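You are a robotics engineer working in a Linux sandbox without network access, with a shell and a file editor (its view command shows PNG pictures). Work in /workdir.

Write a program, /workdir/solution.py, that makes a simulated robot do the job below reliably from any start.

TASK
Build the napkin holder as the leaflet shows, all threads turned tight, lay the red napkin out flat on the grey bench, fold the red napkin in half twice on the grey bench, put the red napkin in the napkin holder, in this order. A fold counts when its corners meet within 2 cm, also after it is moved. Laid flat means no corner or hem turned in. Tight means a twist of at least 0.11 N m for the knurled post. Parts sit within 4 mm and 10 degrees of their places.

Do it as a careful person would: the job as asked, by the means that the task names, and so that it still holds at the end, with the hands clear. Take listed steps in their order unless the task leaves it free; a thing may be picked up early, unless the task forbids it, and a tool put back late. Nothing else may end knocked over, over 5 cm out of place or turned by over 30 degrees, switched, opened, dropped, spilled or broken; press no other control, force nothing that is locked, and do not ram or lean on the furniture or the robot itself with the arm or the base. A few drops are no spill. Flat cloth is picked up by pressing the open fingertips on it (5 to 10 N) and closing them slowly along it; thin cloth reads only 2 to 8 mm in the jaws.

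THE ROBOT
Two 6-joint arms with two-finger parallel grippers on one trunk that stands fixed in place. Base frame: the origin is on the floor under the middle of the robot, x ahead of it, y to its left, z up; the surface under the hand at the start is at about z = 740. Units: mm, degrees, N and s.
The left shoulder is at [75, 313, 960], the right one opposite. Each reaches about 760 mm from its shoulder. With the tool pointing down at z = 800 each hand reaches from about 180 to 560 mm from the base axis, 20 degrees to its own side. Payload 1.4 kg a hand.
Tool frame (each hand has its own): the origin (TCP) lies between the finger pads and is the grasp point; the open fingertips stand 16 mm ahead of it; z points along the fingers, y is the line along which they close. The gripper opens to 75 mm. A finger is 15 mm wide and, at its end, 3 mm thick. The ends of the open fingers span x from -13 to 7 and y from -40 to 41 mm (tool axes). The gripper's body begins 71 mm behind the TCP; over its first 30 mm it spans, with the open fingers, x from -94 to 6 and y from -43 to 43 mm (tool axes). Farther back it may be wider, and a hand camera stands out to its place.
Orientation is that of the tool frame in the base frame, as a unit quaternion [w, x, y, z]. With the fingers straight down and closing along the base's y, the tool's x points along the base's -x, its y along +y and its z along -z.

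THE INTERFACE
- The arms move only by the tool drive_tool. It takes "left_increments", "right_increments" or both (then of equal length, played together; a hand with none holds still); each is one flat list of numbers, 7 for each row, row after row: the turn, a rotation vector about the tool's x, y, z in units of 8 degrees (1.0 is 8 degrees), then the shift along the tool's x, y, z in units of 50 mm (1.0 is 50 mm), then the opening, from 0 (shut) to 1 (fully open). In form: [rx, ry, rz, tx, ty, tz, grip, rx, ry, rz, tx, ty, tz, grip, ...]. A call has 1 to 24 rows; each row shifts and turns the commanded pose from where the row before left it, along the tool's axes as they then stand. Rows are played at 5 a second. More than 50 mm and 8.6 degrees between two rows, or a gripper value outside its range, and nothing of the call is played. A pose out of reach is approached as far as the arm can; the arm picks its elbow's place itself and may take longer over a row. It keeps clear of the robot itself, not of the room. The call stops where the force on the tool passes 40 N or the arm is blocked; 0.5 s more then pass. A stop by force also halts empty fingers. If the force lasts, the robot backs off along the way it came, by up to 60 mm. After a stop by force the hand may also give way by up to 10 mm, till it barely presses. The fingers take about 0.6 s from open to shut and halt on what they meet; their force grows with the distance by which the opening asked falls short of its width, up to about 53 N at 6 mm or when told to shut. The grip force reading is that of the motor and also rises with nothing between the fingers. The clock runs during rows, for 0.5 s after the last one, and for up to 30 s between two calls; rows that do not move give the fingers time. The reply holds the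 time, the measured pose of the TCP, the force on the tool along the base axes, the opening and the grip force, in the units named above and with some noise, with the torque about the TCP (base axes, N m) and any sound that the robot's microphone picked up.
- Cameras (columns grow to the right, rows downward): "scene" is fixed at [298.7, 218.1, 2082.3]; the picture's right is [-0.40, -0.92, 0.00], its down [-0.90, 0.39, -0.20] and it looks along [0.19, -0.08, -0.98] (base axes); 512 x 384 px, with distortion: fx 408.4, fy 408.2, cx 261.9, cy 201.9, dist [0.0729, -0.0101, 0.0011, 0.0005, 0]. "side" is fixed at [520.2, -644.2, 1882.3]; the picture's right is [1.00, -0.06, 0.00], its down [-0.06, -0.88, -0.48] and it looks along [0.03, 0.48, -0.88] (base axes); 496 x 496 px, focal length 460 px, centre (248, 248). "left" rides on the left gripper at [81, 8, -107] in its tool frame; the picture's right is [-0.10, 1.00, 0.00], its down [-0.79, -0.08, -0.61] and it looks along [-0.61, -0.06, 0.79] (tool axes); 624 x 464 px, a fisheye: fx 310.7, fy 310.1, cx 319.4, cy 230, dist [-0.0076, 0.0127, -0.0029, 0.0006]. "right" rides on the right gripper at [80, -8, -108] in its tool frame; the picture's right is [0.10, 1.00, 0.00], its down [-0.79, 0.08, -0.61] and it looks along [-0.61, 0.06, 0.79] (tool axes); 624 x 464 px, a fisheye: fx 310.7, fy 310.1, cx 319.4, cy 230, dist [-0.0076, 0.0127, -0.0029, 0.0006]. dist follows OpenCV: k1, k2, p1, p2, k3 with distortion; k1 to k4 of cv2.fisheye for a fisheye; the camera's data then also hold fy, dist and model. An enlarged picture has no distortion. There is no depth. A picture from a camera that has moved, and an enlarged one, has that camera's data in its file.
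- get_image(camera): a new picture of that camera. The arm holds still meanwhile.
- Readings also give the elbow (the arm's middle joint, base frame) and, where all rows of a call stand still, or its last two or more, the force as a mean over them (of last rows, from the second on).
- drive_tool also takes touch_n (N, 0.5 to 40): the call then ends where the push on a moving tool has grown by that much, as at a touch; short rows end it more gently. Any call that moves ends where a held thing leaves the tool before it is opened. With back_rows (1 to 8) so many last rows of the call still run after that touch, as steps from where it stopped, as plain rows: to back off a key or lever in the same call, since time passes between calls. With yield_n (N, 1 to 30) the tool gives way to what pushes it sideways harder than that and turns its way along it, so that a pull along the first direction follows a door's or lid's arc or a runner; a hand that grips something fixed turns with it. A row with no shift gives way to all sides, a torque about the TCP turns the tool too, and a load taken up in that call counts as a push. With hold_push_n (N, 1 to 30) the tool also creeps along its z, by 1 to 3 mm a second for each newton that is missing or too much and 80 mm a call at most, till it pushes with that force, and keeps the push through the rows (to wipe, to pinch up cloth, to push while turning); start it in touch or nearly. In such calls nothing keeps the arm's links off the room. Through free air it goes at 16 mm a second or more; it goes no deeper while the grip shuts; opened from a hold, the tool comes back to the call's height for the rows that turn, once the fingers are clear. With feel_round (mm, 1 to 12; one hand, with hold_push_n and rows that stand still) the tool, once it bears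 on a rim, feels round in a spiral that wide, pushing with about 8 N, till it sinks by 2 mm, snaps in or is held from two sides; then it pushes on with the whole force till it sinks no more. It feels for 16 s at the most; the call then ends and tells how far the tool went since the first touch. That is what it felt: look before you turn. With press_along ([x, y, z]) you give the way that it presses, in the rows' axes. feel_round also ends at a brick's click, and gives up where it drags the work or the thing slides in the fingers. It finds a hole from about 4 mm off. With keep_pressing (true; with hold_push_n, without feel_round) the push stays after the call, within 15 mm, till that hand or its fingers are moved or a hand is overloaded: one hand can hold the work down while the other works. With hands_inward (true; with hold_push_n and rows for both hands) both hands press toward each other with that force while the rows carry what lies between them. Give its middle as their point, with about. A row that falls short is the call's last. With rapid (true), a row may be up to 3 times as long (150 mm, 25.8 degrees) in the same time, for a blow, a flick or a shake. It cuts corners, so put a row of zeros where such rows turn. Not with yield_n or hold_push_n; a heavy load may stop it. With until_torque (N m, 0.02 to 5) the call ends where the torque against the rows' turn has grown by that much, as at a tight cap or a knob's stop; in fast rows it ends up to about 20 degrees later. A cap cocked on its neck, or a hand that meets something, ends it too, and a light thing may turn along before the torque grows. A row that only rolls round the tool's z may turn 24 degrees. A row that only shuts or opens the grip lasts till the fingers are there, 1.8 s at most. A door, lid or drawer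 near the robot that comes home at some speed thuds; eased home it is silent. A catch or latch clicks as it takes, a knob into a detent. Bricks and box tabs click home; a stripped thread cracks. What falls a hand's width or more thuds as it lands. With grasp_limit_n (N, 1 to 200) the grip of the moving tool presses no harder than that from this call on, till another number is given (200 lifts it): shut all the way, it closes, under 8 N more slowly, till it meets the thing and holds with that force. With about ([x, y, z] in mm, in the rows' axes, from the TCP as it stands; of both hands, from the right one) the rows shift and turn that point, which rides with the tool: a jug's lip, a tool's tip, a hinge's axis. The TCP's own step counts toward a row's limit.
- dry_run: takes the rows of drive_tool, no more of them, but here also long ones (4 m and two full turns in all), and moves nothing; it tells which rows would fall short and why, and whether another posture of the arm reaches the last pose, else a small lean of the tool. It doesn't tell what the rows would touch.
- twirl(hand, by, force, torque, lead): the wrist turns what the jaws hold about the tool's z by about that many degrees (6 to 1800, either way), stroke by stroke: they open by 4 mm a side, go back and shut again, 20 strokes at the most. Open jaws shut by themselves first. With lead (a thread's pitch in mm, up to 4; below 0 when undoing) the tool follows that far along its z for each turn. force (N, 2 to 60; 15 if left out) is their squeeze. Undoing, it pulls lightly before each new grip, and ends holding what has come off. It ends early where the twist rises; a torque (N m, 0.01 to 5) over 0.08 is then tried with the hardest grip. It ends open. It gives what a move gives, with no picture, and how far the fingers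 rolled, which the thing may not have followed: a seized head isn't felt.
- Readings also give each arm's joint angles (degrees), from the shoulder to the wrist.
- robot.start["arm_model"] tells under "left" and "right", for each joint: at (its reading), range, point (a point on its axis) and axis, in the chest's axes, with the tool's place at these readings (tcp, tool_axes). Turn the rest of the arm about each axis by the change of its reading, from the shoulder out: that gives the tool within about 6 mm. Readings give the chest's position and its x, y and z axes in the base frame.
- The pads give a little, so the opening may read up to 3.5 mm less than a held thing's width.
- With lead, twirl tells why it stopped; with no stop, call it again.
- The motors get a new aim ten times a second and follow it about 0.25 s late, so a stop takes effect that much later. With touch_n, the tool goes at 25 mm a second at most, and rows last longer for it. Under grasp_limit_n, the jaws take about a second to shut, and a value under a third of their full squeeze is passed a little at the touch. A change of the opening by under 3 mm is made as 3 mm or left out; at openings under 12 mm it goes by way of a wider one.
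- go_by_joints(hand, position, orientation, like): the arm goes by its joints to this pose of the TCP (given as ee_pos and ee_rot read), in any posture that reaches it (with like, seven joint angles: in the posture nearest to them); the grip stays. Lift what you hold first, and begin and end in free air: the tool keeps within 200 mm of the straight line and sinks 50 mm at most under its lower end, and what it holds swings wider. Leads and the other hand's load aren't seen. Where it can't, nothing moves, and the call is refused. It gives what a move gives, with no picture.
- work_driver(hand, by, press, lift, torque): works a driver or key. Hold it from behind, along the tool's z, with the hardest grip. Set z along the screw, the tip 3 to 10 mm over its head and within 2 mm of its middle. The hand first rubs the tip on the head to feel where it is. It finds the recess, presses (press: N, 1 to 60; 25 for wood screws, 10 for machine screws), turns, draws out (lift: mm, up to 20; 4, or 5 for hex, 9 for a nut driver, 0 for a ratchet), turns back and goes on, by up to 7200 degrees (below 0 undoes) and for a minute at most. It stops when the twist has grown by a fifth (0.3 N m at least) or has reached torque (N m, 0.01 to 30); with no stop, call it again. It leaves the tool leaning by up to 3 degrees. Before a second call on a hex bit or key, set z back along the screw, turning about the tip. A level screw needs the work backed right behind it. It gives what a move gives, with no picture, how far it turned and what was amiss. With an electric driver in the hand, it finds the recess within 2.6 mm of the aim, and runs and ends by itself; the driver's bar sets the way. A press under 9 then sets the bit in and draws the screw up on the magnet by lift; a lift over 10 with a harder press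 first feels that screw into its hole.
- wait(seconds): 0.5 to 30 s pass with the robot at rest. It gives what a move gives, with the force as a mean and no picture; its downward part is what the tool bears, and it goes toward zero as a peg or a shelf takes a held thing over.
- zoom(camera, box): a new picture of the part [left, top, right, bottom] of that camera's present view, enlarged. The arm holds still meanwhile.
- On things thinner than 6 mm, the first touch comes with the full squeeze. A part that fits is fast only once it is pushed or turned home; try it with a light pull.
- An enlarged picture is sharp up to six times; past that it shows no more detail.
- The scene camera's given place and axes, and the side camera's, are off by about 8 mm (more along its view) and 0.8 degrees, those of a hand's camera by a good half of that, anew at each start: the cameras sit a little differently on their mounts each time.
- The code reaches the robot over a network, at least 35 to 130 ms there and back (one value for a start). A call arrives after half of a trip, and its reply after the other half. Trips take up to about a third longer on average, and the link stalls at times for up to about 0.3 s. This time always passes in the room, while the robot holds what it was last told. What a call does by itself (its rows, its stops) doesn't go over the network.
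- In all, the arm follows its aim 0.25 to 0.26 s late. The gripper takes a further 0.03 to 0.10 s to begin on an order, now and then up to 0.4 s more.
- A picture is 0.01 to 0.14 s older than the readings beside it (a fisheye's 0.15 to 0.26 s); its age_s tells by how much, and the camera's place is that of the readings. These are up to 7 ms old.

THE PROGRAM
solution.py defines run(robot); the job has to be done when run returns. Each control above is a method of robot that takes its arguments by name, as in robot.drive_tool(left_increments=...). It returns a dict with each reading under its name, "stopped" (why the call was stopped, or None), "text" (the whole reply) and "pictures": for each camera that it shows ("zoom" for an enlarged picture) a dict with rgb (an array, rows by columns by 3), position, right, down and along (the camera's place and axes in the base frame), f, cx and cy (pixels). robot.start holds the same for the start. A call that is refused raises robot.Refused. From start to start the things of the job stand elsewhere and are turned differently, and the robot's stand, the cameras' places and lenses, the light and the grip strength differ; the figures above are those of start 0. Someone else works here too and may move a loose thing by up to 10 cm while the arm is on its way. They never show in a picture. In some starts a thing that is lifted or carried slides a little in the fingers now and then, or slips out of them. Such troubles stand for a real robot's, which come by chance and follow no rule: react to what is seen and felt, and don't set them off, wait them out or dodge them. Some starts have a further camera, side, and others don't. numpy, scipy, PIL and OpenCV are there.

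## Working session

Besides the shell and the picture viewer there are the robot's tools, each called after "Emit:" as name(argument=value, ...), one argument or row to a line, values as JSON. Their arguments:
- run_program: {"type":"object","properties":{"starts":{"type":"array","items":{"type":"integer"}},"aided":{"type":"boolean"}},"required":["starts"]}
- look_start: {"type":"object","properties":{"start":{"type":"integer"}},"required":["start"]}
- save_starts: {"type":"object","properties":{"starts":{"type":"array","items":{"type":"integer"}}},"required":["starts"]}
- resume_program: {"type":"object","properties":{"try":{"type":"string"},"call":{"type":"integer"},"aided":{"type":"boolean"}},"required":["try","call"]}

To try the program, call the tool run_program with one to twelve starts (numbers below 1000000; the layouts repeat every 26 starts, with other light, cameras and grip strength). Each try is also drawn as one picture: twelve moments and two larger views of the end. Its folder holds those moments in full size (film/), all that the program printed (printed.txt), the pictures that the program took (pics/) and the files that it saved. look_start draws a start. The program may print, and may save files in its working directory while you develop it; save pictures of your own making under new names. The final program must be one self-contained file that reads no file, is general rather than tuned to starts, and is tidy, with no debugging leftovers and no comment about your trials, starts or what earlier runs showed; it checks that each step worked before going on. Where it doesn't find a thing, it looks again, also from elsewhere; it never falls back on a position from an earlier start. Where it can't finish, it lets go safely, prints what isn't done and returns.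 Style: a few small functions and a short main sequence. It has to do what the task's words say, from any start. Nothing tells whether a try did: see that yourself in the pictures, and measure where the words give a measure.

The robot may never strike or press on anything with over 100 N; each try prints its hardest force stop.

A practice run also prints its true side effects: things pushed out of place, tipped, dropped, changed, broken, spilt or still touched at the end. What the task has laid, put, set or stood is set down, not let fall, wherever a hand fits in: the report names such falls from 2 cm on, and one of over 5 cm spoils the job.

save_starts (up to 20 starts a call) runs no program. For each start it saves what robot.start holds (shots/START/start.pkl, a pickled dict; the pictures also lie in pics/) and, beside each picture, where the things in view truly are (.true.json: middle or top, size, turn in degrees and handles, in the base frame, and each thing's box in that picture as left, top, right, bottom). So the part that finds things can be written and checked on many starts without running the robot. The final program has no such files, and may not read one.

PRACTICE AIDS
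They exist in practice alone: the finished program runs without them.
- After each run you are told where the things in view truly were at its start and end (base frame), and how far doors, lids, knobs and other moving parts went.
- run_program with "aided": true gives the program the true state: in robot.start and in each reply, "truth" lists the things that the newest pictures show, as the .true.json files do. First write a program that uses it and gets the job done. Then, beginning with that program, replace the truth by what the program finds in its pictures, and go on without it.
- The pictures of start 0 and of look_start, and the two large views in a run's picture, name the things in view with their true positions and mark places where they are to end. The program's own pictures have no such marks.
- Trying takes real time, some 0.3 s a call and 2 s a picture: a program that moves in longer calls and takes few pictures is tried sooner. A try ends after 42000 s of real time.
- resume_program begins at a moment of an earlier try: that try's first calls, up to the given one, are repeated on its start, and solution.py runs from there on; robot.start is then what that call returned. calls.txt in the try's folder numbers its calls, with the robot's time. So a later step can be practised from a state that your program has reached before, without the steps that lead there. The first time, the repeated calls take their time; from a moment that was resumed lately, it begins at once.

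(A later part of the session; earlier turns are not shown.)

Emit:
run_program(
  starts=[0,2,3,5,6,9,11,13,16,19,21,24],
  aided=true,
)

```text
start 0: the program ran to its end; ended at 1121 s after 617 calls; force stops 0; side effects: none; picture: runs/126_start0/film.png
truly, at the start (base frame, mm): napkin holder middle [537.0, -248.0, 752.0], turned -5.0 degrees; name plate middle [352.0, 384.0, 769.0], turned -74.0 degrees; wire rail middle [519.0, 466.0, 778.0], turned -74.0 degrees; knurled post middle [588.0, 343.0, 751.0], turned -77.0 degrees; wire rail middle [538.0, 399.0, 778.0], turned -74.0 degrees; knurled post middle [347.0, 472.0, 757.0], turned 119.0 degrees; red napkin middle [464.0, 161.0, 760.0], its own corners [[499.0, 186.0, 740.0], [564.0, 106.0, 744.0], [428.0, 88.0, 741.0], [367.0, 278.0, 741.0]], 23% lying open; grey bench top [648.0, 80.0, 740.0], turned -90.0 degrees; napkin holder top [537.0, -248.0, 752.0], turned -5.0 degrees; rail board middle [476.0, 418.0, 755.0], turned -74.0 degrees
truly, at the end (base frame, mm): napkin holder middle [537.0, -248.0, 752.0], turned -5.0 degrees; name plate middle [352.0, 384.0, 769.0], turned -74.0 degrees; wire rail middle [519.0, 466.0, 778.0], turned -74.0 degrees; knurled post middle [588.0, 343.0, 751.0], turned -77.0 degrees; wire rail middle [538.0, 399.0, 778.0], turned -74.0 degrees; knurled post middle [347.0, 472.0, 757.0], turned 119.0 degrees; red napkin middle [442.0, 116.0, 741.0], its own corners [[261.0, -68.0, 741.0], [255.0, 306.0, 742.0], [625.0, 292.0, 741.0], [586.0, -27.0, 741.0]], 96% lying open; grey bench top [648.0, 80.0, 740.0], turned -90.0 degrees; napkin holder top [537.0, -248.0, 752.0], turned -5.0 degrees; rail board middle [476.0, 418.0, 755.0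], turned -74.0 degrees
23 r 36 r 29 r 51 r 65 N 91 S 97 S 96 N 96 S 99 S 98 N 96 S 97 S 99 N 95 S 100 S 98 N 97 S 100 S 99 N 97 S 99 S 99 N 95 S 97 S 97 N 93 S 95 S 96 N 93 S 96 S 96

start 2: the program ran to its end; ended at 772 s after 452 calls; force stops 0; side effects: none; picture: runs/126_start2/film.png
truly, at the start (base frame, mm): napkin holder middle [501.0, -301.0, 752.0], turned -152.0 degrees; name plate middle [334.0, 392.0, 769.0], turned -69.0 degrees; wire rail middle [491.0, 491.0, 778.0], turned -69.0 degrees; knurled post middle [388.0, 492.0, 757.0], turned -115.0 degrees; wire rail middle [517.0, 426.0, 778.0], turned -69.0 degrees; knurled post middle [673.0, 387.0, 751.0], turned 4.0 degrees; red napkin middle [492.0, 147.0, 760.0], its own corners [[519.0, 202.0, 741.0], [597.0, 111.0, 741.0], [521.0, 47.0, 741.0], [347.0, 227.0, 741.0]], 24% lying open; grey bench top [648.0, 80.0, 740.0], turned -90.0 degrees; napkin holder top [501.0, -301.0, 752.0], turned -152.0 degrees; rail board middle [453.0, 439.0, 755.0], turned -69.0 degrees
truly, at the end (base frame, mm): napkin holder middle [501.0, -301.0, 752.0], turned -152.0 degrees; name plate middle [334.0, 392.0, 769.0], turned -69.0 degrees; wire rail middle [491.0, 491.0, 778.0], turned -69.0 degrees; knurled post middle [388.0, 492.0, 757.0], turned -115.0 degrees; wire rail middle [517.0, 426.0, 778.0], turned -69.0 degrees; knurled post middle [673.0, 387.0, 751.0], turned 4.0 degrees; red napkin middle [536.0, 127.0, 743.0], its own corners [[403.0, 318.0, 744.0], [372.0, -45.0, 741.0], [599.0, -65.0, 741.0], [611.0, 301.0, 742.0]], 67% lying open; grey bench top [648.0, 80.0, 740.0], turned -90.0 degrees; napkin holder top [501.0, -301.0, 752.0], turned -152.0 degrees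; rail board middle [453.0, 439.0, 755.0], turned -69.0 degrees
24 r 70 N 97 FLAT f1[24, 54] 54 r 33 r 47 r 26 r 28 r 27 r 31 r 32 r 67

start 3: the program ran to its end; ended at 936 s after 504 calls; force stops 0; side effects: none; picture: runs/126_start3/film.png
truly, at the start (base frame, mm): napkin holder middle [508.0, -368.0, 752.0], turned 42.0 degrees; name plate middle [340.0, 391.0, 769.0], turned -103.0 degrees; wire rail middle [527.0, 383.0, 778.0], turned -103.0 degrees; knurled post middle [647.0, 407.0, 751.0], turned 43.0 degrees; wire rail middle [510.0, 315.0, 778.0], turned -103.0 degrees; knurled post middle [386.0, 378.0, 760.0], turned -58.0 degrees; red napkin middle [506.0, -6.0, 759.0], its own corners [[539.0, 16.0, 741.0], [593.0, -76.0, 742.0], [491.0, -103.0, 741.0], [377.0, 105.0, 741.0]], 24% lying open; grey bench top [648.0, -20.0, 740.0], turned -90.0 degrees; napkin holder top [508.0, -368.0, 752.0], turned 42.0 degrees; rail board middle [465.0, 361.0, 755.0], turned -103.0 degrees
truly, at the end (base frame, mm): napkin holder middle [508.0, -368.0, 752.0], turned 42.0 degrees; name plate middle [340.0, 391.0, 769.0], turned -103.0 degrees; wire rail middle [527.0, 383.0, 778.0], turned -103.0 degrees; knurled post middle [647.0, 407.0, 751.0], turned 43.0 degrees; wire rail middle [510.0, 315.0, 778.0], turned -103.0 degrees; knurled post middle [386.0, 378.0, 760.0], turned -58.0 degrees; red napkin middle [450.0, 39.0, 742.0], its own corners [[265.0, 211.0, 741.0], [311.0, -147.0, 743.0], [615.0, -146.0, 741.0], [637.0, 224.0, 750.0]], 87% lying open; grey bench top [648.0, -20.0, 740.0], turned -90.0 degrees; napkin holder top [508.0, -368.0, 752.0], turned 42.0 degrees; rail board middle [465.0, 361.0, 755.0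], turned -103.0 degrees
24 r 38 r 46 r 48 r 45 r 57 r 67 N 98 S 98 FLAT [a pinch did not ] 84 N 91 S 95 S 95 N 92 S 95 S 96 r 77 N 84 S 87 S 87

start 5: the program ran to its end; ended at 818 s after 478 calls; force stops 0; side effects: none; picture: runs/126_start5/film.png
truly, at the start (base frame, mm): napkin holder middle [574.0, -336.0, 752.0], turned 9.0 degrees; name plate middle [350.0, 416.0, 769.0], turned -91.0 degrees; wire rail middle [534.0, 447.0, 778.0], turned -91.0 degrees; knurled post middle [640.0, 336.0, 757.0], turned -41.0 degrees; wire rail middle [533.0, 377.0, 778.0], turned -91.0 degrees; knurled post middle [488.0, 532.0, 751.0], turned -94.0 degrees; red napkin middle [533.0, 66.0, 758.0], its own corners [[567.0, 91.0, 741.0], [633.0, 8.0, 751.0], [538.0, -43.0, 741.0], [408.0, 171.0, 741.0]], 26% lying open; grey bench top [698.0, 30.0, 740.0], turned -90.0 degrees; napkin holder top [574.0, -336.0, 752.0], turned 9.0 degrees; rail board middle [478.0, 413.0, 755.0], turned -91.0 degrees
truly, at the end (base frame, mm): napkin holder middle [574.0, -336.0, 752.0], turned 9.0 degrees; name plate middle [350.0, 416.0, 769.0], turned -91.0 degrees; wire rail middle [534.0, 447.0, 778.0], turned -91.0 degrees; knurled post middle [640.0, 336.0, 757.0], turned -41.0 degrees; wire rail middle [533.0, 377.0, 778.0], turned -91.0 degrees; knurled post middle [488.0, 532.0, 751.0], turned -94.0 degrees; red napkin middle [599.0, 86.0, 746.0], its own corners [[644.0, 100.0, 759.0], [653.0, -70.0, 752.0], [421.0, -43.0, 741.0], [507.0, 57.0, 742.0]], 48% lying open; grey bench top [698.0, 30.0, 740.0], turned -90.0 degrees; napkin holder top [574.0, -336.0, 752.0], turned 9.0 degrees; rail board middle [478.0, 413.0, 755.0], turned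 -91.0 degrees
26 r 71 N 93 S 95 S 97 N 98 FLAT f1[22, 43] 52 r 34 r 35 r 32 r 26 r* 32 r 27 r* 35 r 45 r 48

start 6: the program ran to its end; ended at 599 s after 312 calls; force stops 0; side effects: none; picture: runs/126_start6/film.png
truly, at the start (base frame, mm): napkin holder middle [403.0, -390.0, 752.0], turned -173.0 degrees; name plate middle [292.0, 275.0, 769.0], turned -68.0 degrees; wire rail middle [449.0, 375.0, 778.0], turned -68.0 degrees; knurled post middle [372.0, 245.0, 760.0], turned -41.0 degrees; wire rail middle [475.0, 310.0, 778.0], turned -68.0 degrees; knurled post middle [231.0, 359.0, 751.0], turned 111.0 degrees; red napkin middle [383.0, 43.0, 759.0], its own corners [[432.0, 77.0, 740.0], [462.0, -41.0, 752.0], [358.0, -62.0, 741.0], [289.0, 183.0, 741.0]], 24% lying open; grey bench top [548.0, -70.0, 740.0], turned -90.0 degrees; napkin holder top [403.0, -390.0, 752.0], turned -173.0 degrees; rail board middle [411.0, 322.0, 755.0], turned -68.0 degrees
truly, at the end (base frame, mm): napkin holder middle [403.0, -390.0, 752.0], turned -173.0 degrees; name plate middle [292.0, 275.0, 769.0], turned -68.0 degrees; wire rail middle [449.0, 375.0, 778.0], turned -68.0 degrees; knurled post middle [372.0, 245.0, 760.0], turned -41.0 degrees; wire rail middle [475.0, 310.0, 778.0], turned -68.0 degrees; knurled post middle [231.0, 359.0, 751.0], turned 111.0 degrees; red napkin middle [575.0, -41.0, 750.0], its own corners [[404.0, 75.0, 741.0], [604.0, -175.0, 740.0], [626.0, -151.0, 768.0], [599.0, 158.0, 746.0]], 40% lying open; grey bench top [548.0, -70.0, 740.0], turned -90.0 degrees; napkin holder top [403.0, -390.0, 752.0], turned -173.0 degrees; rail board middle [411.0, 322.0, 755.0], turned -68.0 degrees
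24 r 35 r 26 r 40 r 25 r 19 r 25 r 25 r 40

start 9: the program ran to its end; ended at 1014 s after 582 calls; force stops 1, the hardest at 40 N; side effects: none; picture: runs/126_start9/film.png
truly, at the start (base frame, mm): napkin holder middle [418.0, -387.0, 752.0], turned 17.0 degrees; name plate middle [310.0, 366.0, 769.0], turned -106.0 degrees; wire rail middle [496.0, 350.0, 778.0], turned -106.0 degrees; knurled post middle [395.0, 349.0, 760.0], turned 24.0 degrees; wire rail middle [477.0, 283.0, 778.0], turned -106.0 degrees; knurled post middle [515.0, 385.0, 758.0], turned 97.0 degrees; red napkin middle [368.0, 50.0, 757.0], its own corners [[406.0, 94.0, 740.0], [479.0, 15.0, 749.0], [350.0, -19.0, 741.0], [227.0, 154.0, 742.0]], 30% lying open; grey bench top [548.0, -20.0, 740.0], turned -90.0 degrees; napkin holder top [418.0, -387.0, 752.0], turned 17.0 degrees; rail board middle [433.0, 331.0, 755.0], turned -106.0 degrees
truly, at the end (base frame, mm): napkin holder middle [418.0, -387.0, 752.0], turned 17.0 degrees; name plate middle [310.0, 366.0, 769.0], turned -106.0 degrees; wire rail middle [496.0, 350.0, 778.0], turned -106.0 degrees; knurled post middle [395.0, 349.0, 760.0], turned 24.0 degrees; wire rail middle [477.0, 283.0, 778.0], turned -106.0 degrees; knurled post middle [515.0, 385.0, 758.0], turned 97.0 degrees; red napkin middle [398.0, -5.0, 743.0], its own corners [[477.0, 68.0, 741.0], [492.0, 60.0, 753.0], [488.0, 99.0, 741.0], [487.0, 99.0, 741.0]], 28% lying open; grey bench top [548.0, -20.0, 740.0], turned -90.0 degrees; napkin holder top [418.0, -387.0, 752.0], turned 17.0 degrees; rail board middle [433.0, 331.0, 755.0], turned -106.0 degrees
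30 r 48 N 87 S 90 S 90 r 76 N 89 S 92 S 93 r 74 N 86 S 89 S 92 r 76 N 95 S 95 FLAT f1[32, 34] t[33, 35] f2:34 A39 B41 28

start 11: the program ran to its end; ended at 436 s after 278 calls; force stops 0; side effects: none; picture: runs/126_start11/film.png
truly, at the start (base frame, mm): napkin holder middle [503.0, -443.0, 752.0], turned 88.0 degrees; name plate middle [421.0, 345.0, 769.0], turned -110.0 degrees; wire rail middle [605.0, 315.0, 778.0], turned -110.0 degrees; knurled post middle [527.0, 320.0, 760.0], turned 72.0 degrees; wire rail middle [581.0, 249.0, 778.0], turned -110.0 degrees; knurled post middle [341.0, 263.0, 751.0], turned 38.0 degrees; red napkin middle [532.0, -27.0, 758.0], its own corners [[565.0, 5.0, 741.0], [623.0, -92.0, 744.0], [531.0, -133.0, 741.0], [401.0, 71.0, 741.0]], 27% lying open; grey bench top [698.0, -120.0, 740.0], turned -90.0 degrees; napkin holder top [503.0, -443.0, 752.0], turned 88.0 degrees; rail board middle [542.0, 301.0, 755.0], turned -110.0 degrees
truly, at the end (base frame, mm): napkin holder middle [503.0, -443.0, 752.0], turned 88.0 degrees; name plate middle [421.0, 345.0, 769.0], turned -110.0 degrees; wire rail middle [605.0, 315.0, 778.0], turned -110.0 degrees; knurled post middle [527.0, 320.0, 760.0], turned 72.0 degrees; wire rail middle [581.0, 249.0, 778.0], turned -110.0 degrees; knurled post middle [341.0, 263.0, 751.0], turned 38.0 degrees; red napkin middle [453.0, 12.0, 744.0], its own corners [[642.0, -8.0, 741.0], [632.0, -19.0, 742.0], [375.0, 187.0, 744.0], [396.0, 188.0, 741.0]], 46% lying open; grey bench top [698.0, -120.0, 740.0], turned -90.0 degrees; napkin holder top [503.0, -443.0, 752.0], turned 88.0 degrees; rail board middle [542.0, 301.0, 755.0], turned -110.0 degrees
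solution.py:2780: RuntimeWarning: invalid value encountered in arccos
  print('   plan', round(d.cost), [(h.name, at(t[0])[:2].round().tolist(), round(heading(t[0][:3, 0])), [round(float(np.degrees(np.arccos(-p[2, 2])))) for p in t[[0, 6, -1]]]) for h, t in {h: d.tools(h, *g, d.span)[0] for h, g in d.grips.items()}.items()], at(d.end).round())
27 r 55 r 76 N 96 S 98 S 99 FLAT f1[11, 15] t[11, 16] [a pinch did not ] 46
EXC ValueError('cannot convert float NaN to integer') ['run:2726', 'run:2866', 'mark:2780']

start 13: the program ran to its end; ended at 988 s after 577 calls; force stops 0; side effects: none; picture: runs/126_start13/film.png
truly, at the start (base frame, mm): napkin holder middle [520.0, -267.0, 752.0], turned 100.0 degrees; name plate middle [360.0, 339.0, 769.0], turned -75.0 degrees; wire rail middle [527.0, 421.0, 778.0], turned -75.0 degrees; knurled post middle [559.0, 469.0, 758.0], turned 120.0 degrees; wire rail middle [545.0, 354.0, 778.0], turned -75.0 degrees; knurled post middle [415.0, 379.0, 760.0], turned 112.0 degrees; red napkin middle [511.0, 86.0, 758.0], its own corners [[548.0, 121.0, 741.0], [614.0, 32.0, 744.0], [482.0, 15.0, 741.0], [401.0, 209.0, 741.0]], 28% lying open; grey bench top [648.0, 30.0, 740.0], turned -90.0 degrees; napkin holder top [520.0, -267.0, 752.0], turned 100.0 degrees; rail board middle [483.0, 373.0, 755.0], turned -75.0 degrees
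truly, at the end (base frame, mm): napkin holder middle [520.0, -267.0, 752.0], turned 100.0 degrees; name plate middle [360.0, 339.0, 769.0], turned -75.0 degrees; wire rail middle [527.0, 421.0, 778.0], turned -75.0 degrees; knurled post middle [561.0, 471.0, 757.0], turned 69.0 degrees; wire rail middle [545.0, 354.0, 778.0], turned -75.0 degrees; knurled post middle [415.0, 379.0, 760.0], turned 113.0 degrees; red napkin middle [440.0, 53.0, 744.0], its own corners [[317.0, 207.0, 741.0], [627.0, 71.0, 741.0], [631.0, 48.0, 758.0], [320.0, 190.0, 742.0]], 45% lying open; grey bench top [648.0, 30.0, 740.0], turned -90.0 degrees; napkin holder top [520.0, -267.0, 752.0], turned 100.0 degrees; rail board middle [483.0, 373.0, 755.0], turned -75.0 degrees
28 r 56 N 97 S 98 FLAT [a pinch did not ] 86 N 95 S 98 S 98 N 99 FLAT [a pinch did not ] 82 N 95 S 96 S 96 N 96 FLAT f1[19, 25] t[18, 25] [a pinch did not ] 45

start 16: the program ran to its end; ended at 975 s after 547 calls; force stops 0; side effects: none; picture: runs/126_start16/film.png
truly, at the start (base frame, mm): napkin holder middle [538.0, -457.0, 752.0], turned 99.0 degrees; name plate middle [363.0, 298.0, 769.0], turned -88.0 degrees; wire rail middle [544.0, 339.0, 778.0], turned -88.0 degrees; knurled post middle [608.0, 300.0, 760.0], turned -59.0 degrees; wire rail middle [546.0, 269.0, 778.0], turned -88.0 degrees; knurled post middle [441.0, 125.0, 751.0], turned -63.0 degrees; red napkin middle [543.0, -75.0, 758.0], its own corners [[575.0, -11.0, 741.0], [653.0, -103.0, 745.0], [507.0, -134.0, 741.0], [419.0, 35.0, 741.0]], 32% lying open; grey bench top [698.0, -120.0, 740.0], turned -90.0 degrees; napkin holder top [538.0, -457.0, 752.0], turned 99.0 degrees; rail board middle [490.0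, 302.0, 755.0], turned -88.0 degrees
truly, at the end (base frame, mm): napkin holder middle [538.0, -457.0, 752.0], turned 99.0 degrees; name plate middle [363.0, 298.0, 769.0], turned -88.0 degrees; wire rail middle [544.0, 339.0, 778.0], turned -88.0 degrees; knurled post middle [608.0, 300.0, 760.0], turned -59.0 degrees; wire rail middle [546.0, 269.0, 778.0], turned -88.0 degrees; knurled post middle [449.0, 115.0, 751.0], turned 147.0 degrees; red napkin middle [485.0, -99.0, 741.0], its own corners [[666.0, 89.0, 749.0], [664.0, -274.0, 751.0], [300.0, -289.0, 741.0], [300.0, 89.0, 741.0]], 99% lying open; grey bench top [698.0, -120.0, 740.0], turned -90.0 degrees; napkin holder top [538.0, -457.0, 752.0], turned 99.0 degrees; rail board middle [490.0, 302.0, 755.0], turned -88.0 degrees
32 r 35 r 35 r 59 r 75 N 96 S 98 S 99 N 98 S 99 S 99 N 98 S 99 S 100 FLAT [a pinch did not ] 88 N 97 S 100 S 99 N 99 S 100 S 100 N 96 S 98 S 99

start 19: the program ran to its end; ended at 739 s after 411 calls; force stops 0; side effects: none; picture: runs/126_start19/film.png
truly, at the start (base frame, mm): napkin holder middle [399.0, -265.0, 752.0], turned 2.0 degrees; name plate middle [217.0, 411.0, 769.0], turned -84.0 degrees; wire rail middle [395.0, 465.0, 778.0], turned -84.0 degrees; knurled post middle [298.0, 352.0, 760.0], turned -40.0 degrees; wire rail middle [403.0, 395.0, 778.0], turned -84.0 degrees; knurled post middle [180.0, 363.0, 751.0], turned 176.0 degrees; red napkin middle [383.0, 66.0, 758.0], its own corners [[417.0, 91.0, 741.0], [483.0, 8.0, 751.0], [388.0, -43.0, 741.0], [258.0, 171.0, 741.0]], 26% lying open; grey bench top [548.0, 30.0, 740.0], turned -90.0 degrees; napkin holder top [399.0, -265.0, 752.0], turned 2.0 degrees; rail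 board middle [344.0, 424.0, 755.0], turned -84.0 degrees
truly, at the end (base frame, mm): napkin holder middle [399.0, -265.0, 752.0], turned 2.0 degrees; name plate middle [217.0, 411.0, 769.0], turned -84.0 degrees; wire rail middle [395.0, 465.0, 778.0], turned -84.0 degrees; knurled post middle [298.0, 352.0, 760.0], turned -40.0 degrees; wire rail middle [403.0, 395.0, 778.0], turned -84.0 degrees; knurled post middle [180.0, 363.0, 751.0], turned 176.0 degrees; red napkin middle [595.0, 73.0, 750.0], its own corners [[570.0, -89.0, 741.0], [506.0, 147.0, 752.0], [582.0, 292.0, 757.0], [546.0, 11.0, 749.0]], 29% lying open; grey bench top [548.0, 30.0, 740.0], turned -90.0 degrees; napkin holder top [399.0, -265.0, 752.0], turned 2.0 degrees; rail board middle [344.0, 424.0, 755.0], turned -84.0 degrees
26 r 29 r 35 r 27 r 35 r 39 r [no free way for ] 39 r 28 r 26 r 28 r 33 r 25 r 29

start 21: the program ran to its end; ended at 1100 s after 582 calls; force stops 0; side effects: none; picture: runs/126_start21/film.png
truly, at the start (base frame, mm): napkin holder middle [452.0, -365.0, 752.0], turned -25.0 degrees; name plate middle [220.0, 283.0, 769.0], turned -82.0 degrees; wire rail middle [396.0, 342.0, 778.0], turned -82.0 degrees; knurled post middle [342.0, 221.0, 757.0], turned -28.0 degrees; wire rail middle [406.0, 273.0, 778.0], turned -82.0 degrees; knurled post middle [401.0, 136.0, 751.0], turned -104.0 degrees; red napkin middle [457.0, -10.0, 757.0], its own corners [[494.0, 35.0, 741.0], [542.0, -74.0, 744.0], [451.0, -112.0, 741.0], [341.0, 107.0, 741.0]], 30% lying open; grey bench top [548.0, -70.0, 740.0], turned -90.0 degrees; napkin holder top [452.0, -365.0, 752.0], turned -25.0 degrees; rail board middle [347.0, 300.0, 755.0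], turned -82.0 degrees
truly, at the end (base frame, mm): napkin holder middle [452.0, -365.0, 752.0], turned -25.0 degrees; name plate middle [220.0, 283.0, 769.0], turned -82.0 degrees; wire rail middle [396.0, 342.0, 778.0], turned -82.0 degrees; knurled post middle [342.0, 221.0, 757.0], turned -28.0 degrees; wire rail middle [406.0, 273.0, 778.0], turned -82.0 degrees; red napkin middle [399.0, 2.0, 743.0], its own corners [[217.0, -185.0, 741.0], [586.0, -183.0, 741.0], [580.0, 189.0, 741.0], [225.0, 187.0, 741.0]], 95% lying open; grey bench top [548.0, -70.0, 740.0], turned -90.0 degrees; napkin holder top [452.0, -365.0, 752.0], turned -25.0 degrees; rail board middle [347.0, 300.0, 755.0], turned -82.0 degrees
30 r 59 r 75 N 95 S 95 S 95 N 95 S 96 S 96 N 96 FLAT [no grips f1_9] 96 FLAT [no grips f1_10] 96 FLAT [no grips f1_11] 96 FLAT [no grips f1_12] 96 FLAT [no grips f1_13] 96 FLAT [no grips f1_14] 96 FLAT [no grips f1_15] 96 FLAT [no grips f1_16] 96 FLAT [no grips f1_17] 96 FLAT [no grips f1_18] 96 FLAT [no grips f1_19] 96 FLAT [no grips f1_20] 96 FLAT [no grips f1_21] 96 N 95 S 95 S 96 N 94 S 94 S 94 N 94 S 95 S 96 N 95 S 96 S 96 N 96 S 97 S 97 N 94 S 95

start 24: the program ran to its end; ended at 1039 s after 646 calls; force stops 4, the hardest at 60 N; side effects: none; picture: runs/126_start24/film.png
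truly, at the start (base frame, mm): napkin holder middle [486.0, -257.0, 752.0], turned -97.0 degrees; name plate middle [358.0, 464.0, 769.0], turned -79.0 degrees; wire rail middle [531.0, 533.0, 778.0], turned -79.0 degrees; knurled post middle [359.0, 379.0, 757.0], turned -148.0 degrees; wire rail middle [544.0, 464.0, 778.0], turned -79.0 degrees; knurled post middle [506.0, 401.0, 755.0], turned 0.0 degrees; red napkin middle [453.0, 189.0, 762.0], its own corners [[496.0, 220.0, 740.0], [535.0, 120.0, 741.0], [419.0, 118.0, 746.0], [359.0, 324.0, 741.0]], 22% lying open; grey bench top [648.0, 80.0, 740.0], turned -90.0 degrees; napkin holder top [486.0, -257.0, 752.0], turned -97.0 degrees; rail board middle [483.0, 488.0, 755.0], turned -79.0 degrees
truly, at the end (base frame, mm): napkin holder middle [486.0, -257.0, 752.0], turned -97.0 degrees; name plate middle [358.0, 464.0, 769.0], turned -79.0 degrees; wire rail middle [531.0, 533.0, 778.0], turned -79.0 degrees; knurled post middle [359.0, 379.0, 757.0], turned -148.0 degrees; wire rail middle [544.0, 464.0, 778.0], turned -79.0 degrees; knurled post middle [506.0, 401.0, 755.0], turned 0.0 degrees; red napkin middle [452.0, 64.0, 744.0], its own corners [[544.0, 163.0, 741.0], [545.0, 142.0, 742.0], [541.0, 137.0, 746.0], [532.0, 159.0, 741.0]], 27% lying open; grey bench top [648.0, 80.0, 740.0], turned -90.0 degrees; napkin holder top [486.0, -257.0, 752.0], turned -97.0 degrees; rail board middle [483.0, 488.0, 755.0], turned -79.0 degrees
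22 r 38 r 47 r 55 r 52 r 66 r 74 N 97 S 97 FLAT [a pinch did not ] 91 N 97 FLAT [a pinch did not ] 89 N 98 FLAT f1[17, 19] t[18, 19] f2:27 A[a pinch d]27 B[a pinch d]27 C[a pinch d]26 A[a pinch d]27 27
```

```bash
cd /workdir && for s in 3 13 16 24 11; do echo "== $s"; grep -h -E "^ST|pinched|after|seen|scooped|pinch did" runs/126_start$s/printed.txt | awk '/^ST/{p=1} p{print} /pinch did|laid/{p=0}' | cut -c1-130 | head -48; done
```

```text
== 3
== 13
== 16
== 24
== 11
```

```bash
cd /workdir && ls runs/126_start3 | head -30; wc runs/126_start3/*.txt; head -c 1500 runs/126_start3/printed.txt; cat dev/devtail.py | head -70
```

```text
calls.pkl
calls.txt
ck_109.pkl
ck_142.pkl
ck_176.pkl
ck_209.pkl
ck_245.pkl
ck_256.pkl
ck_322.pkl
ck_349.pkl
ck_360.pkl
ck_371.pkl
ck_399.pkl
ck_40.pkl
ck_410.pkl
ck_421.pkl
ck_447.pkl
ck_482.pkl
ck_493.pkl
ck_504.pkl
ck_76.pkl
ck_8.pkl
film
film.png
log.txt
pics
printed.txt
r0.pk
r0.png
r1.pk
  504  2016 10738 runs/126_start3/calls.txt
  132  1143  6832 runs/126_start3/log.txt
    1    44   120 runs/126_start3/printed.txt
  637  3203 17690 total
24 r 38 r 46 r 48 r 45 r 57 r 67 N 98 S 98 FLAT [a pinch did not ] 84 N 91 S 95 S 95 N 92 S 95 S 96 r 77 N 84 S 87 S 87


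import pickle as _pk, time as _tm
np.set_printoptions(precision=1, suppress=True, linewidth=170)
class _Log:
    """dev wrapper: records every call"""
    def __init__(s, robot):
        s._r = robot; s.start = robot.start; s.Refused = robot.Refused; s.n = 0; s.last = robot.start; s.truth = robot.start.get('truth', [])
        s.f = open('calls.pkl', 'wb'); _pk.dump(('start', {}, robot.start), s.f); s.t0 = _tm.time()
    def __getattr__(s, name):
        def call(**k):
            r = getattr(s._r, name)(**k); s.n += 1; s.last = r
            if 'truth' in r: s.truth = r['truth']
            _pk.dump((name, k, r), s.f); s.f.flush()
            if r.get('stopped'): print('   [%d stopped] %s' % (s.n, r['stopped'][:150]))
            for key in r:
                if 'sound' in key or 'heard' in key: print('   [%d %s] %s' % (s.n, key, r[key]))
            return r
        return call
def things(rig, name):
    return [t for t in rig.robot.truth if t['name'] == name]
class _P(_pk.Pickler):
    def persistent_id(s, o):
        if isinstance(o, _Log): return 'robot'
        if isinstance(o, type) and globals().get(o.__name__) is o: return 'G:' + o.__name__
    def reducer_override(s, o):
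        if globals().get(type(o).__name__) is type(o) and not isinstance(o, (_Log, tuple)):
            d = dict(o.__dict__)
            if isinstance(o, View): d['tones'] = {}
            return (object.__new__, (type(o),), d)
        return NotImplemented
def checkpoint(room, name, extra=None):
    n = room.rig.robot.n
    with open(f'ck_{n}.pkl', 'wb') as f: _P(f).dump((room, extra, n))
    print(f'[checkpoint {name}: call {n}]')
def restore(robot, run, n):
    class U(_pk.Unpickler):
        def persistent_load(s, i): return robot if i == 'robot' else globals()[i[2:]]
    room, extra, robot.n = U(open(f'/workdir/runs/{run}/ck_{n}.pkl', 'rb')).load()
    return room, extra
def keep(view, name):
    cv2.imwrite(name + '.png', view.rgb[..., ::-1])
    d = {k: v for k, v in view.__dict__.items() if k not in ('tones', 'hand')}; d['hand'] = view.hand.name if view.hand else None
    _pk.dump(d, open(name + '.pk', 'wb'))
import os as _os
def start_no(): return int(_os.getcwd().split('start')[-1].split('_')[0])
def surveyed(robot):
    """dev: survey with cache per start number"""
    path = f'/workdir/cache/{start_no()}.pkl'
    room = Room(robot); rig = room.rig
    if _os.path.exists(path):
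        d = _pk.load(open(path, 'rb'))
        room.bench, room.holder, room.board, rig.scene_pose = d['room']
        for h in rig.hands: h.offsets, h.base, h.mount = d[h.name]
        for h in rig.hands: h.follow(h.arc(rest_pose(h)) + [rest_pose(h)])
    else:
        survey(room)
        _pk.dump({'room': (room.bench, room.holder, room.board, rig.scene_pose), **{h.name: (h.offsets, h.base, h.mount) for h in rig.hands}}, open(path, 'wb'))
    robot.get_image(camera='scene')
    t = [t for t in robot.truth if t['name'] == 'napkin holder' and 'centre' in t]
    b = [t for t in robot.truth if t['name'] == 'rail board']
    room.off = np.zeros(3)
    if t: room.off[:2] = (at(room.holder) - t[0]['centre'])[:2] if not b else ((at(room.holder) - t[0]['centre'] + at(room.board) - b[0]['centre']) / 2)[:2]
    return room
def true_corners(room):
    room.rig.robot.get_image(camera='scene')
    n = things(room.rig, 'red napkin')[0]
    return np.array(n['own_corners']) + room.off, n['lies_open']
def see(room, name=None, low=(180, -330), high=(760, 400)):
    rig = room.rig; v = rig.overview()
```

```bash
cd /workdir && for s in 2 5 9 3 13 16 24 11; do echo "== $s"; awk '/^ST/{p=1} p{print} /pinch did|laid/{p=0}' runs/126_start$s/log.txt | cut -c1-130 | sed 's/left/L/g; s/right/R/g; s/  */ /g' | head -42 | tr '\n' '|' ; echo; done
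```

```text
== 2
ST f1_2 from 521 x-183 -190 176 178 y 193 -184 -185 180 z -1 -1 0 -1 1| seen L [-3 2] 0.9905413 0.76092529296875| seen R [-1 3] 0.9389786 0.7891845703125| pinched 1.5 [('L', 0.8), ('R', 1.8)]| after R 5.7| seen L [-15 4] 0.92820466 0.75537109375| pinched 3.0 [('L', 1.8), ('R', 2.3)]| after L -2.3| after R 0.8| down [1.8, 2.1]|[checkpoint f1_2: call 133]|f1_2 open 0.54 share 0.55: sim 219 real 720 call 133|ST f1_2 laid 386 x 176 166 149 123 y 191 -184 -167 200 z -1 -1 1 0|
== 5
ST f1_5 from 530 x-191 -192 179 180 y 192 -185 -188 180 z -1 -1 -1 -1 1| seen L [-3 0] 0.9954271 0.77496337890625| seen R [-4 -1] 0.9753464 0.75958251953125| pinched 1.5 [('L', 1.8), ('R', 1.8)]| after L -3.7| after R 12.1| pinched 3.0 [('L', 1.5), ('R', 1.8)]| after L 3.5| after R 8.1| pinched 0.0 [('R', 2.0)]| after R 1.5| down [1.2, 2.0]|[checkpoint f1_5: call 197]|f1_5 open 0.52 share 0.52: sim 315 real 924 call 197|ST f1_5 laid 388 x 190 156 135 148 y 179 -198 -205 169 z -1 -1 -1 0|
== 9
ST f1_15 from 518 x 171 173 -188 -187 y 186 -185 -186 188 z 2 8 0 -1 0| seen L [0 2] 0.9880491 0.7762451171875| seen R [-4 2] 0.9834858 0.77880859375| pinched 1.5 [('L', 1.7), ('R', 2.2)]| after L 3.6| after R -7.9| pinched 3.0 [('L', 1.7), ('R', 2.5)]| after L 2.3| after R -6.2| pinched 0.0 [('R', 2.5)]| after R -2.0| down [1.7, 2.2]|[checkpoint f1_15: call 482]|f1_15 open 0.54 share 0.54: sim 846 real 2246 call 482|ST f1_15 laid 376 x 151 163 195 183 y 189 -182 -181 193 z 3 9 -1 -1|ST f2_15 from 371 x-184 185 186 -184 y 63 63 95 98 z 3 9 -1 -1 16| seen L [-5 -1] 0.99386847 0.83734130859375| seen R [-2 5] 0.9251174 0.90765380859375| pinched 1.5 [('L', 2.2), ('R', 3.4)]| after L -0.4| after R -1.8| down [2.2, 3.4]|[checkpoint f2_15: call 530]|f2_15 open 0.28 share 0.27: sim 933 real 2520 call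 530|ST f2_15 laid 34 x 160 169 169 168 y 70 68 100 100 z -1 11 -1 -1|ST s0A_15 from 34 x 173 182 183 182 y 63 61 93 93 z -1 11 -1 -1 13| seen L [ 4 -1] 0.97772986 0.76275634765625| seen R [0 3] 0.900127 0.89947509765625| scooped None [1.7, 2.2]| down [1.7, 2.2]|[checkpoint s0A_15: call 554]|s0A_15 open 0.28 share 0.27: sim 973 real 2583 call 554|ST s0A_15 laid 39 x 170 179 177 176 y 64 61 98 98 z -1 11 -1 -1|ST s1B_15 from 39 x 174 183 182 181 y 58 55 92 92 z -1 11 -1 -1 9| seen L [ 4 -1] 0.9805448 0.76788330078125| seen R [0 3] 0.87598526 0.9056396484375| [565 stopped] stopped in row 6 (R hand): the force on the tool passed its limit at 40 N (the readings are from after the st| scooped stopped in row 6 (R hand): the force on the tool passed [1.7, 2.2]| down [1.7, 2.2]|[checkpoint s1B_15: call 580]|s1B_15 open 0.28 share 0.27: sim 1014 real 2645 call 580|ST s1B_15 laid 41 x 165 180 176 175 y 63 55 94 94 z -1 11 -1 -1|
== 3
ST f1_8 from 530 x-194 -191 179 178 y 189 -184 -187 172 z -1 -1 0 -1 1| seen L [-2 3] 0.98367435 0.77740478515625| seen R [-2 -1] 0.9656299 0.7579345703125| pinched 1.5 [('L', 1.7), ('R', 1.7)]| after L 5.0| after R 6.3| pinched 3.0 [('L', 1.7), ('R', 2.0)]| after L 4.1| after R 5.1| pinched 0.0 [('L', 1.7), ('R', 2.0)]| after L 3.9| after R -16.5| pinched 1.5 [('L', 1.7), ('R', 2.4)]| after L 0.4| after R -11.0|a pinch did not take|
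== 13
ST f1_3 from 525 x-189 -193 176 181 y 193 -184 -185 177 z -1 -1 17 -1 2| seen L [-2 4] 0.97308046 0.77166748046875| seen R [-2 1] 0.96408135 0.80169677734375| pinched 1.5 [('L', 2.2), ('R', 2.2)]| after L -7.4| after R 3.8| pinched 3.0 [('L', 1.7), ('R', 2.0)]| after L -8.2| after R 3.4| pinched 0.0 [('L', 1.7)]| after L -7.1| pinched 1.5 [('L', 2.2)]| after L 18.7|a pinch did not take|ST f1_8 from 523 x-187 -195 174 179 y 192 -185 -183 181 z -1 -1 19 -1 2| seen L [-1 1] 0.9713226 0.77447509765625| seen R [-1 1] 0.9506154 0.80535888671875| pinched 1.5 [('L', 1.7), ('R', 2.0)]| after L 4.7| after R 6.4| pinched 3.0 [('L', 2.0), ('R', 2.2)]| after L 5.9| after R 7.1| pinched 0.0 [('L', 1.7), ('R', 2.2)]| after L -8.5| after R 3.5| pinched 1.5 [('L', 2.2)]| after L 6.4|a pinch did not take|ST f1_13 from 521 x-182 -193 173 175 y 194 -182 -186 182 z -1 -1 15 -1 2| seen L [ 0 -1] 0.95292145 0.77679443359375| seen R [0 3] 0.927512 0.8017578125| pinched 1.5 [('L', 2.2), ('R', 2.0)]| after L -1.6| after R 6.9| pinched 3.0 [('R', 1.7)]| after R 3.8| pinched 0.0 [('R', 2.0)]| after R 3.8| pinched 1.5 [('R', 2.2)]| after R 2.8| down [2.2, 2.2]|
== 16
ST f1_13 from 523 x 180 170 -190 -193 y 185 -175 -184 191 z 7 9 -1 -1 2| seen L [-2 2] 0.9797059 0.7862548828125| seen R [-3 1] 0.98433316 0.75836181640625| pinched 1.5 [('L', 2.2), ('R', 2.2)]| after L -1.5| after R 6.0| pinched 3.0 [('R', 2.2)]| after R 7.5| pinched 0.0 [('R', 2.2)]| after R -17.0| pinched 1.5 [('R', 1.8)]| after R -9.9|a pinch did not take|
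== 24
ST f1_8 from 523 x-185 -193 178 174 y 191 -184 -184 188 z -1 -1 1 -1 2| seen L [-3 1] 0.9513326 0.75054931640625| seen R [-4 6] 0.92185616 0.7991943359375| pinched 1.5 [('L', 2.1), ('R', 2.2)]| after L 0.1| after R 8.9| pinched 3.0 [('R', 2.2)]| after R 9.2| pinched 0.0 [('R', 1.6)]| after R -18.0| pinched 1.5 [('R', 1.8)]| after R -13.5|a pinch did not take|ST f1_10 from 526 x-188 -190 177 174 y 191 -184 -188 185 z -1 -1 1 -1 2| seen L [-2 -1] 0.971979 0.75628662109375| seen R [-4 6] 0.9153118 0.79345703125| pinched 1.5 [('L', 2.2), ('R', 2.2)]| after L 0.9| after R 9.2| pinched 3.0 [('R', 1.9)]| after R -13.2| pinched 0.0 [('R', 1.9)]| after R -14.4| pinched 1.5 [('R', 2.2)]| after R -8.2|a pinch did not take|ST f1_12 from 526 x-192 -186 176 176 y 190 -183 -187 185 z -1 -1 0 -1 2| seen L [-3 1] 0.98219705 0.75042724609375| seen R [-4 8] 0.9035357 0.7991943359375| pinched 1.5 [('L', 1.9), ('R', 1.9)]| after L 0.6| after R 8.6| pinched 3.0 [('R', 2.2)]| after R 0.7| down [1.9, 2.2]|[checkpoint f1_12: call 519]|f1_12 open 0.51 share 0.51: sim 845 real 2442 call 519|ST f1_12 laid 380 x 173 169 150 157 y 195 -182 -184 190 z -1 -1 2 0|ST f2_12 from 373 x-186 185 186 -182 y 89 93 74 71 z -1 -1 1 0 10| seen L [-5 -1] 0.99403787 0.8180111434108527| seen R [ 0 17] 0.8228874 0.91510009765625| pinched 1.5 [('L', 3.3), ('R', 3.1)]|
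== 11
ST f1_5 from 526 x-191 180 178 -190 y-186 -187 189 187 z -1 -1 -1 -1 1| seen L [-1 3] 0.98758143 0.7640503875968992| seen R [-3 -2] 0.97795945 0.7742853682170543| pinched 1.5 [('L', 2.0), ('R', 2.0)]| after L 10.0| after R -4.7| pinched 3.0 [('L', 2.0), ('R', 2.6)]| after L 7.2| after R -1.8| pinched 0.0 [('L', 1.7)]| after L 1.5| down [1.7, 2.0]|[checkpoint f1_5: call 195]|f1_5 open 0.5 share 0.51: sim 308 real 930 call 195|ST f1_5 laid 383 x 174 165 140 152 y-177 -171 204 196 z -1 0 2 -1|ST f2_5 from 379 x 192 185 -187 -177 y 84 75 79 91 z -1 0 2 -1 21| seen L [10 -3] 0.99199706 0.82940673828125| seen R [1 8] 0.7721288 0.88873291015625| pinched 1.5 [('L', 2.9), ('R', 2.0)]| after L 12.0| after R 10.1| pinched 3.0 [('L', 2.6), ('R', 2.3)]| after L 13.5| after R 5.4| pinched 0.0 [('L', 0.6), ('R', 2.0)]| after R 4.5| pinched 1.5 [('L', 0.0), ('R', 2.0)]| after R -18.7|a pinch did not take|
```

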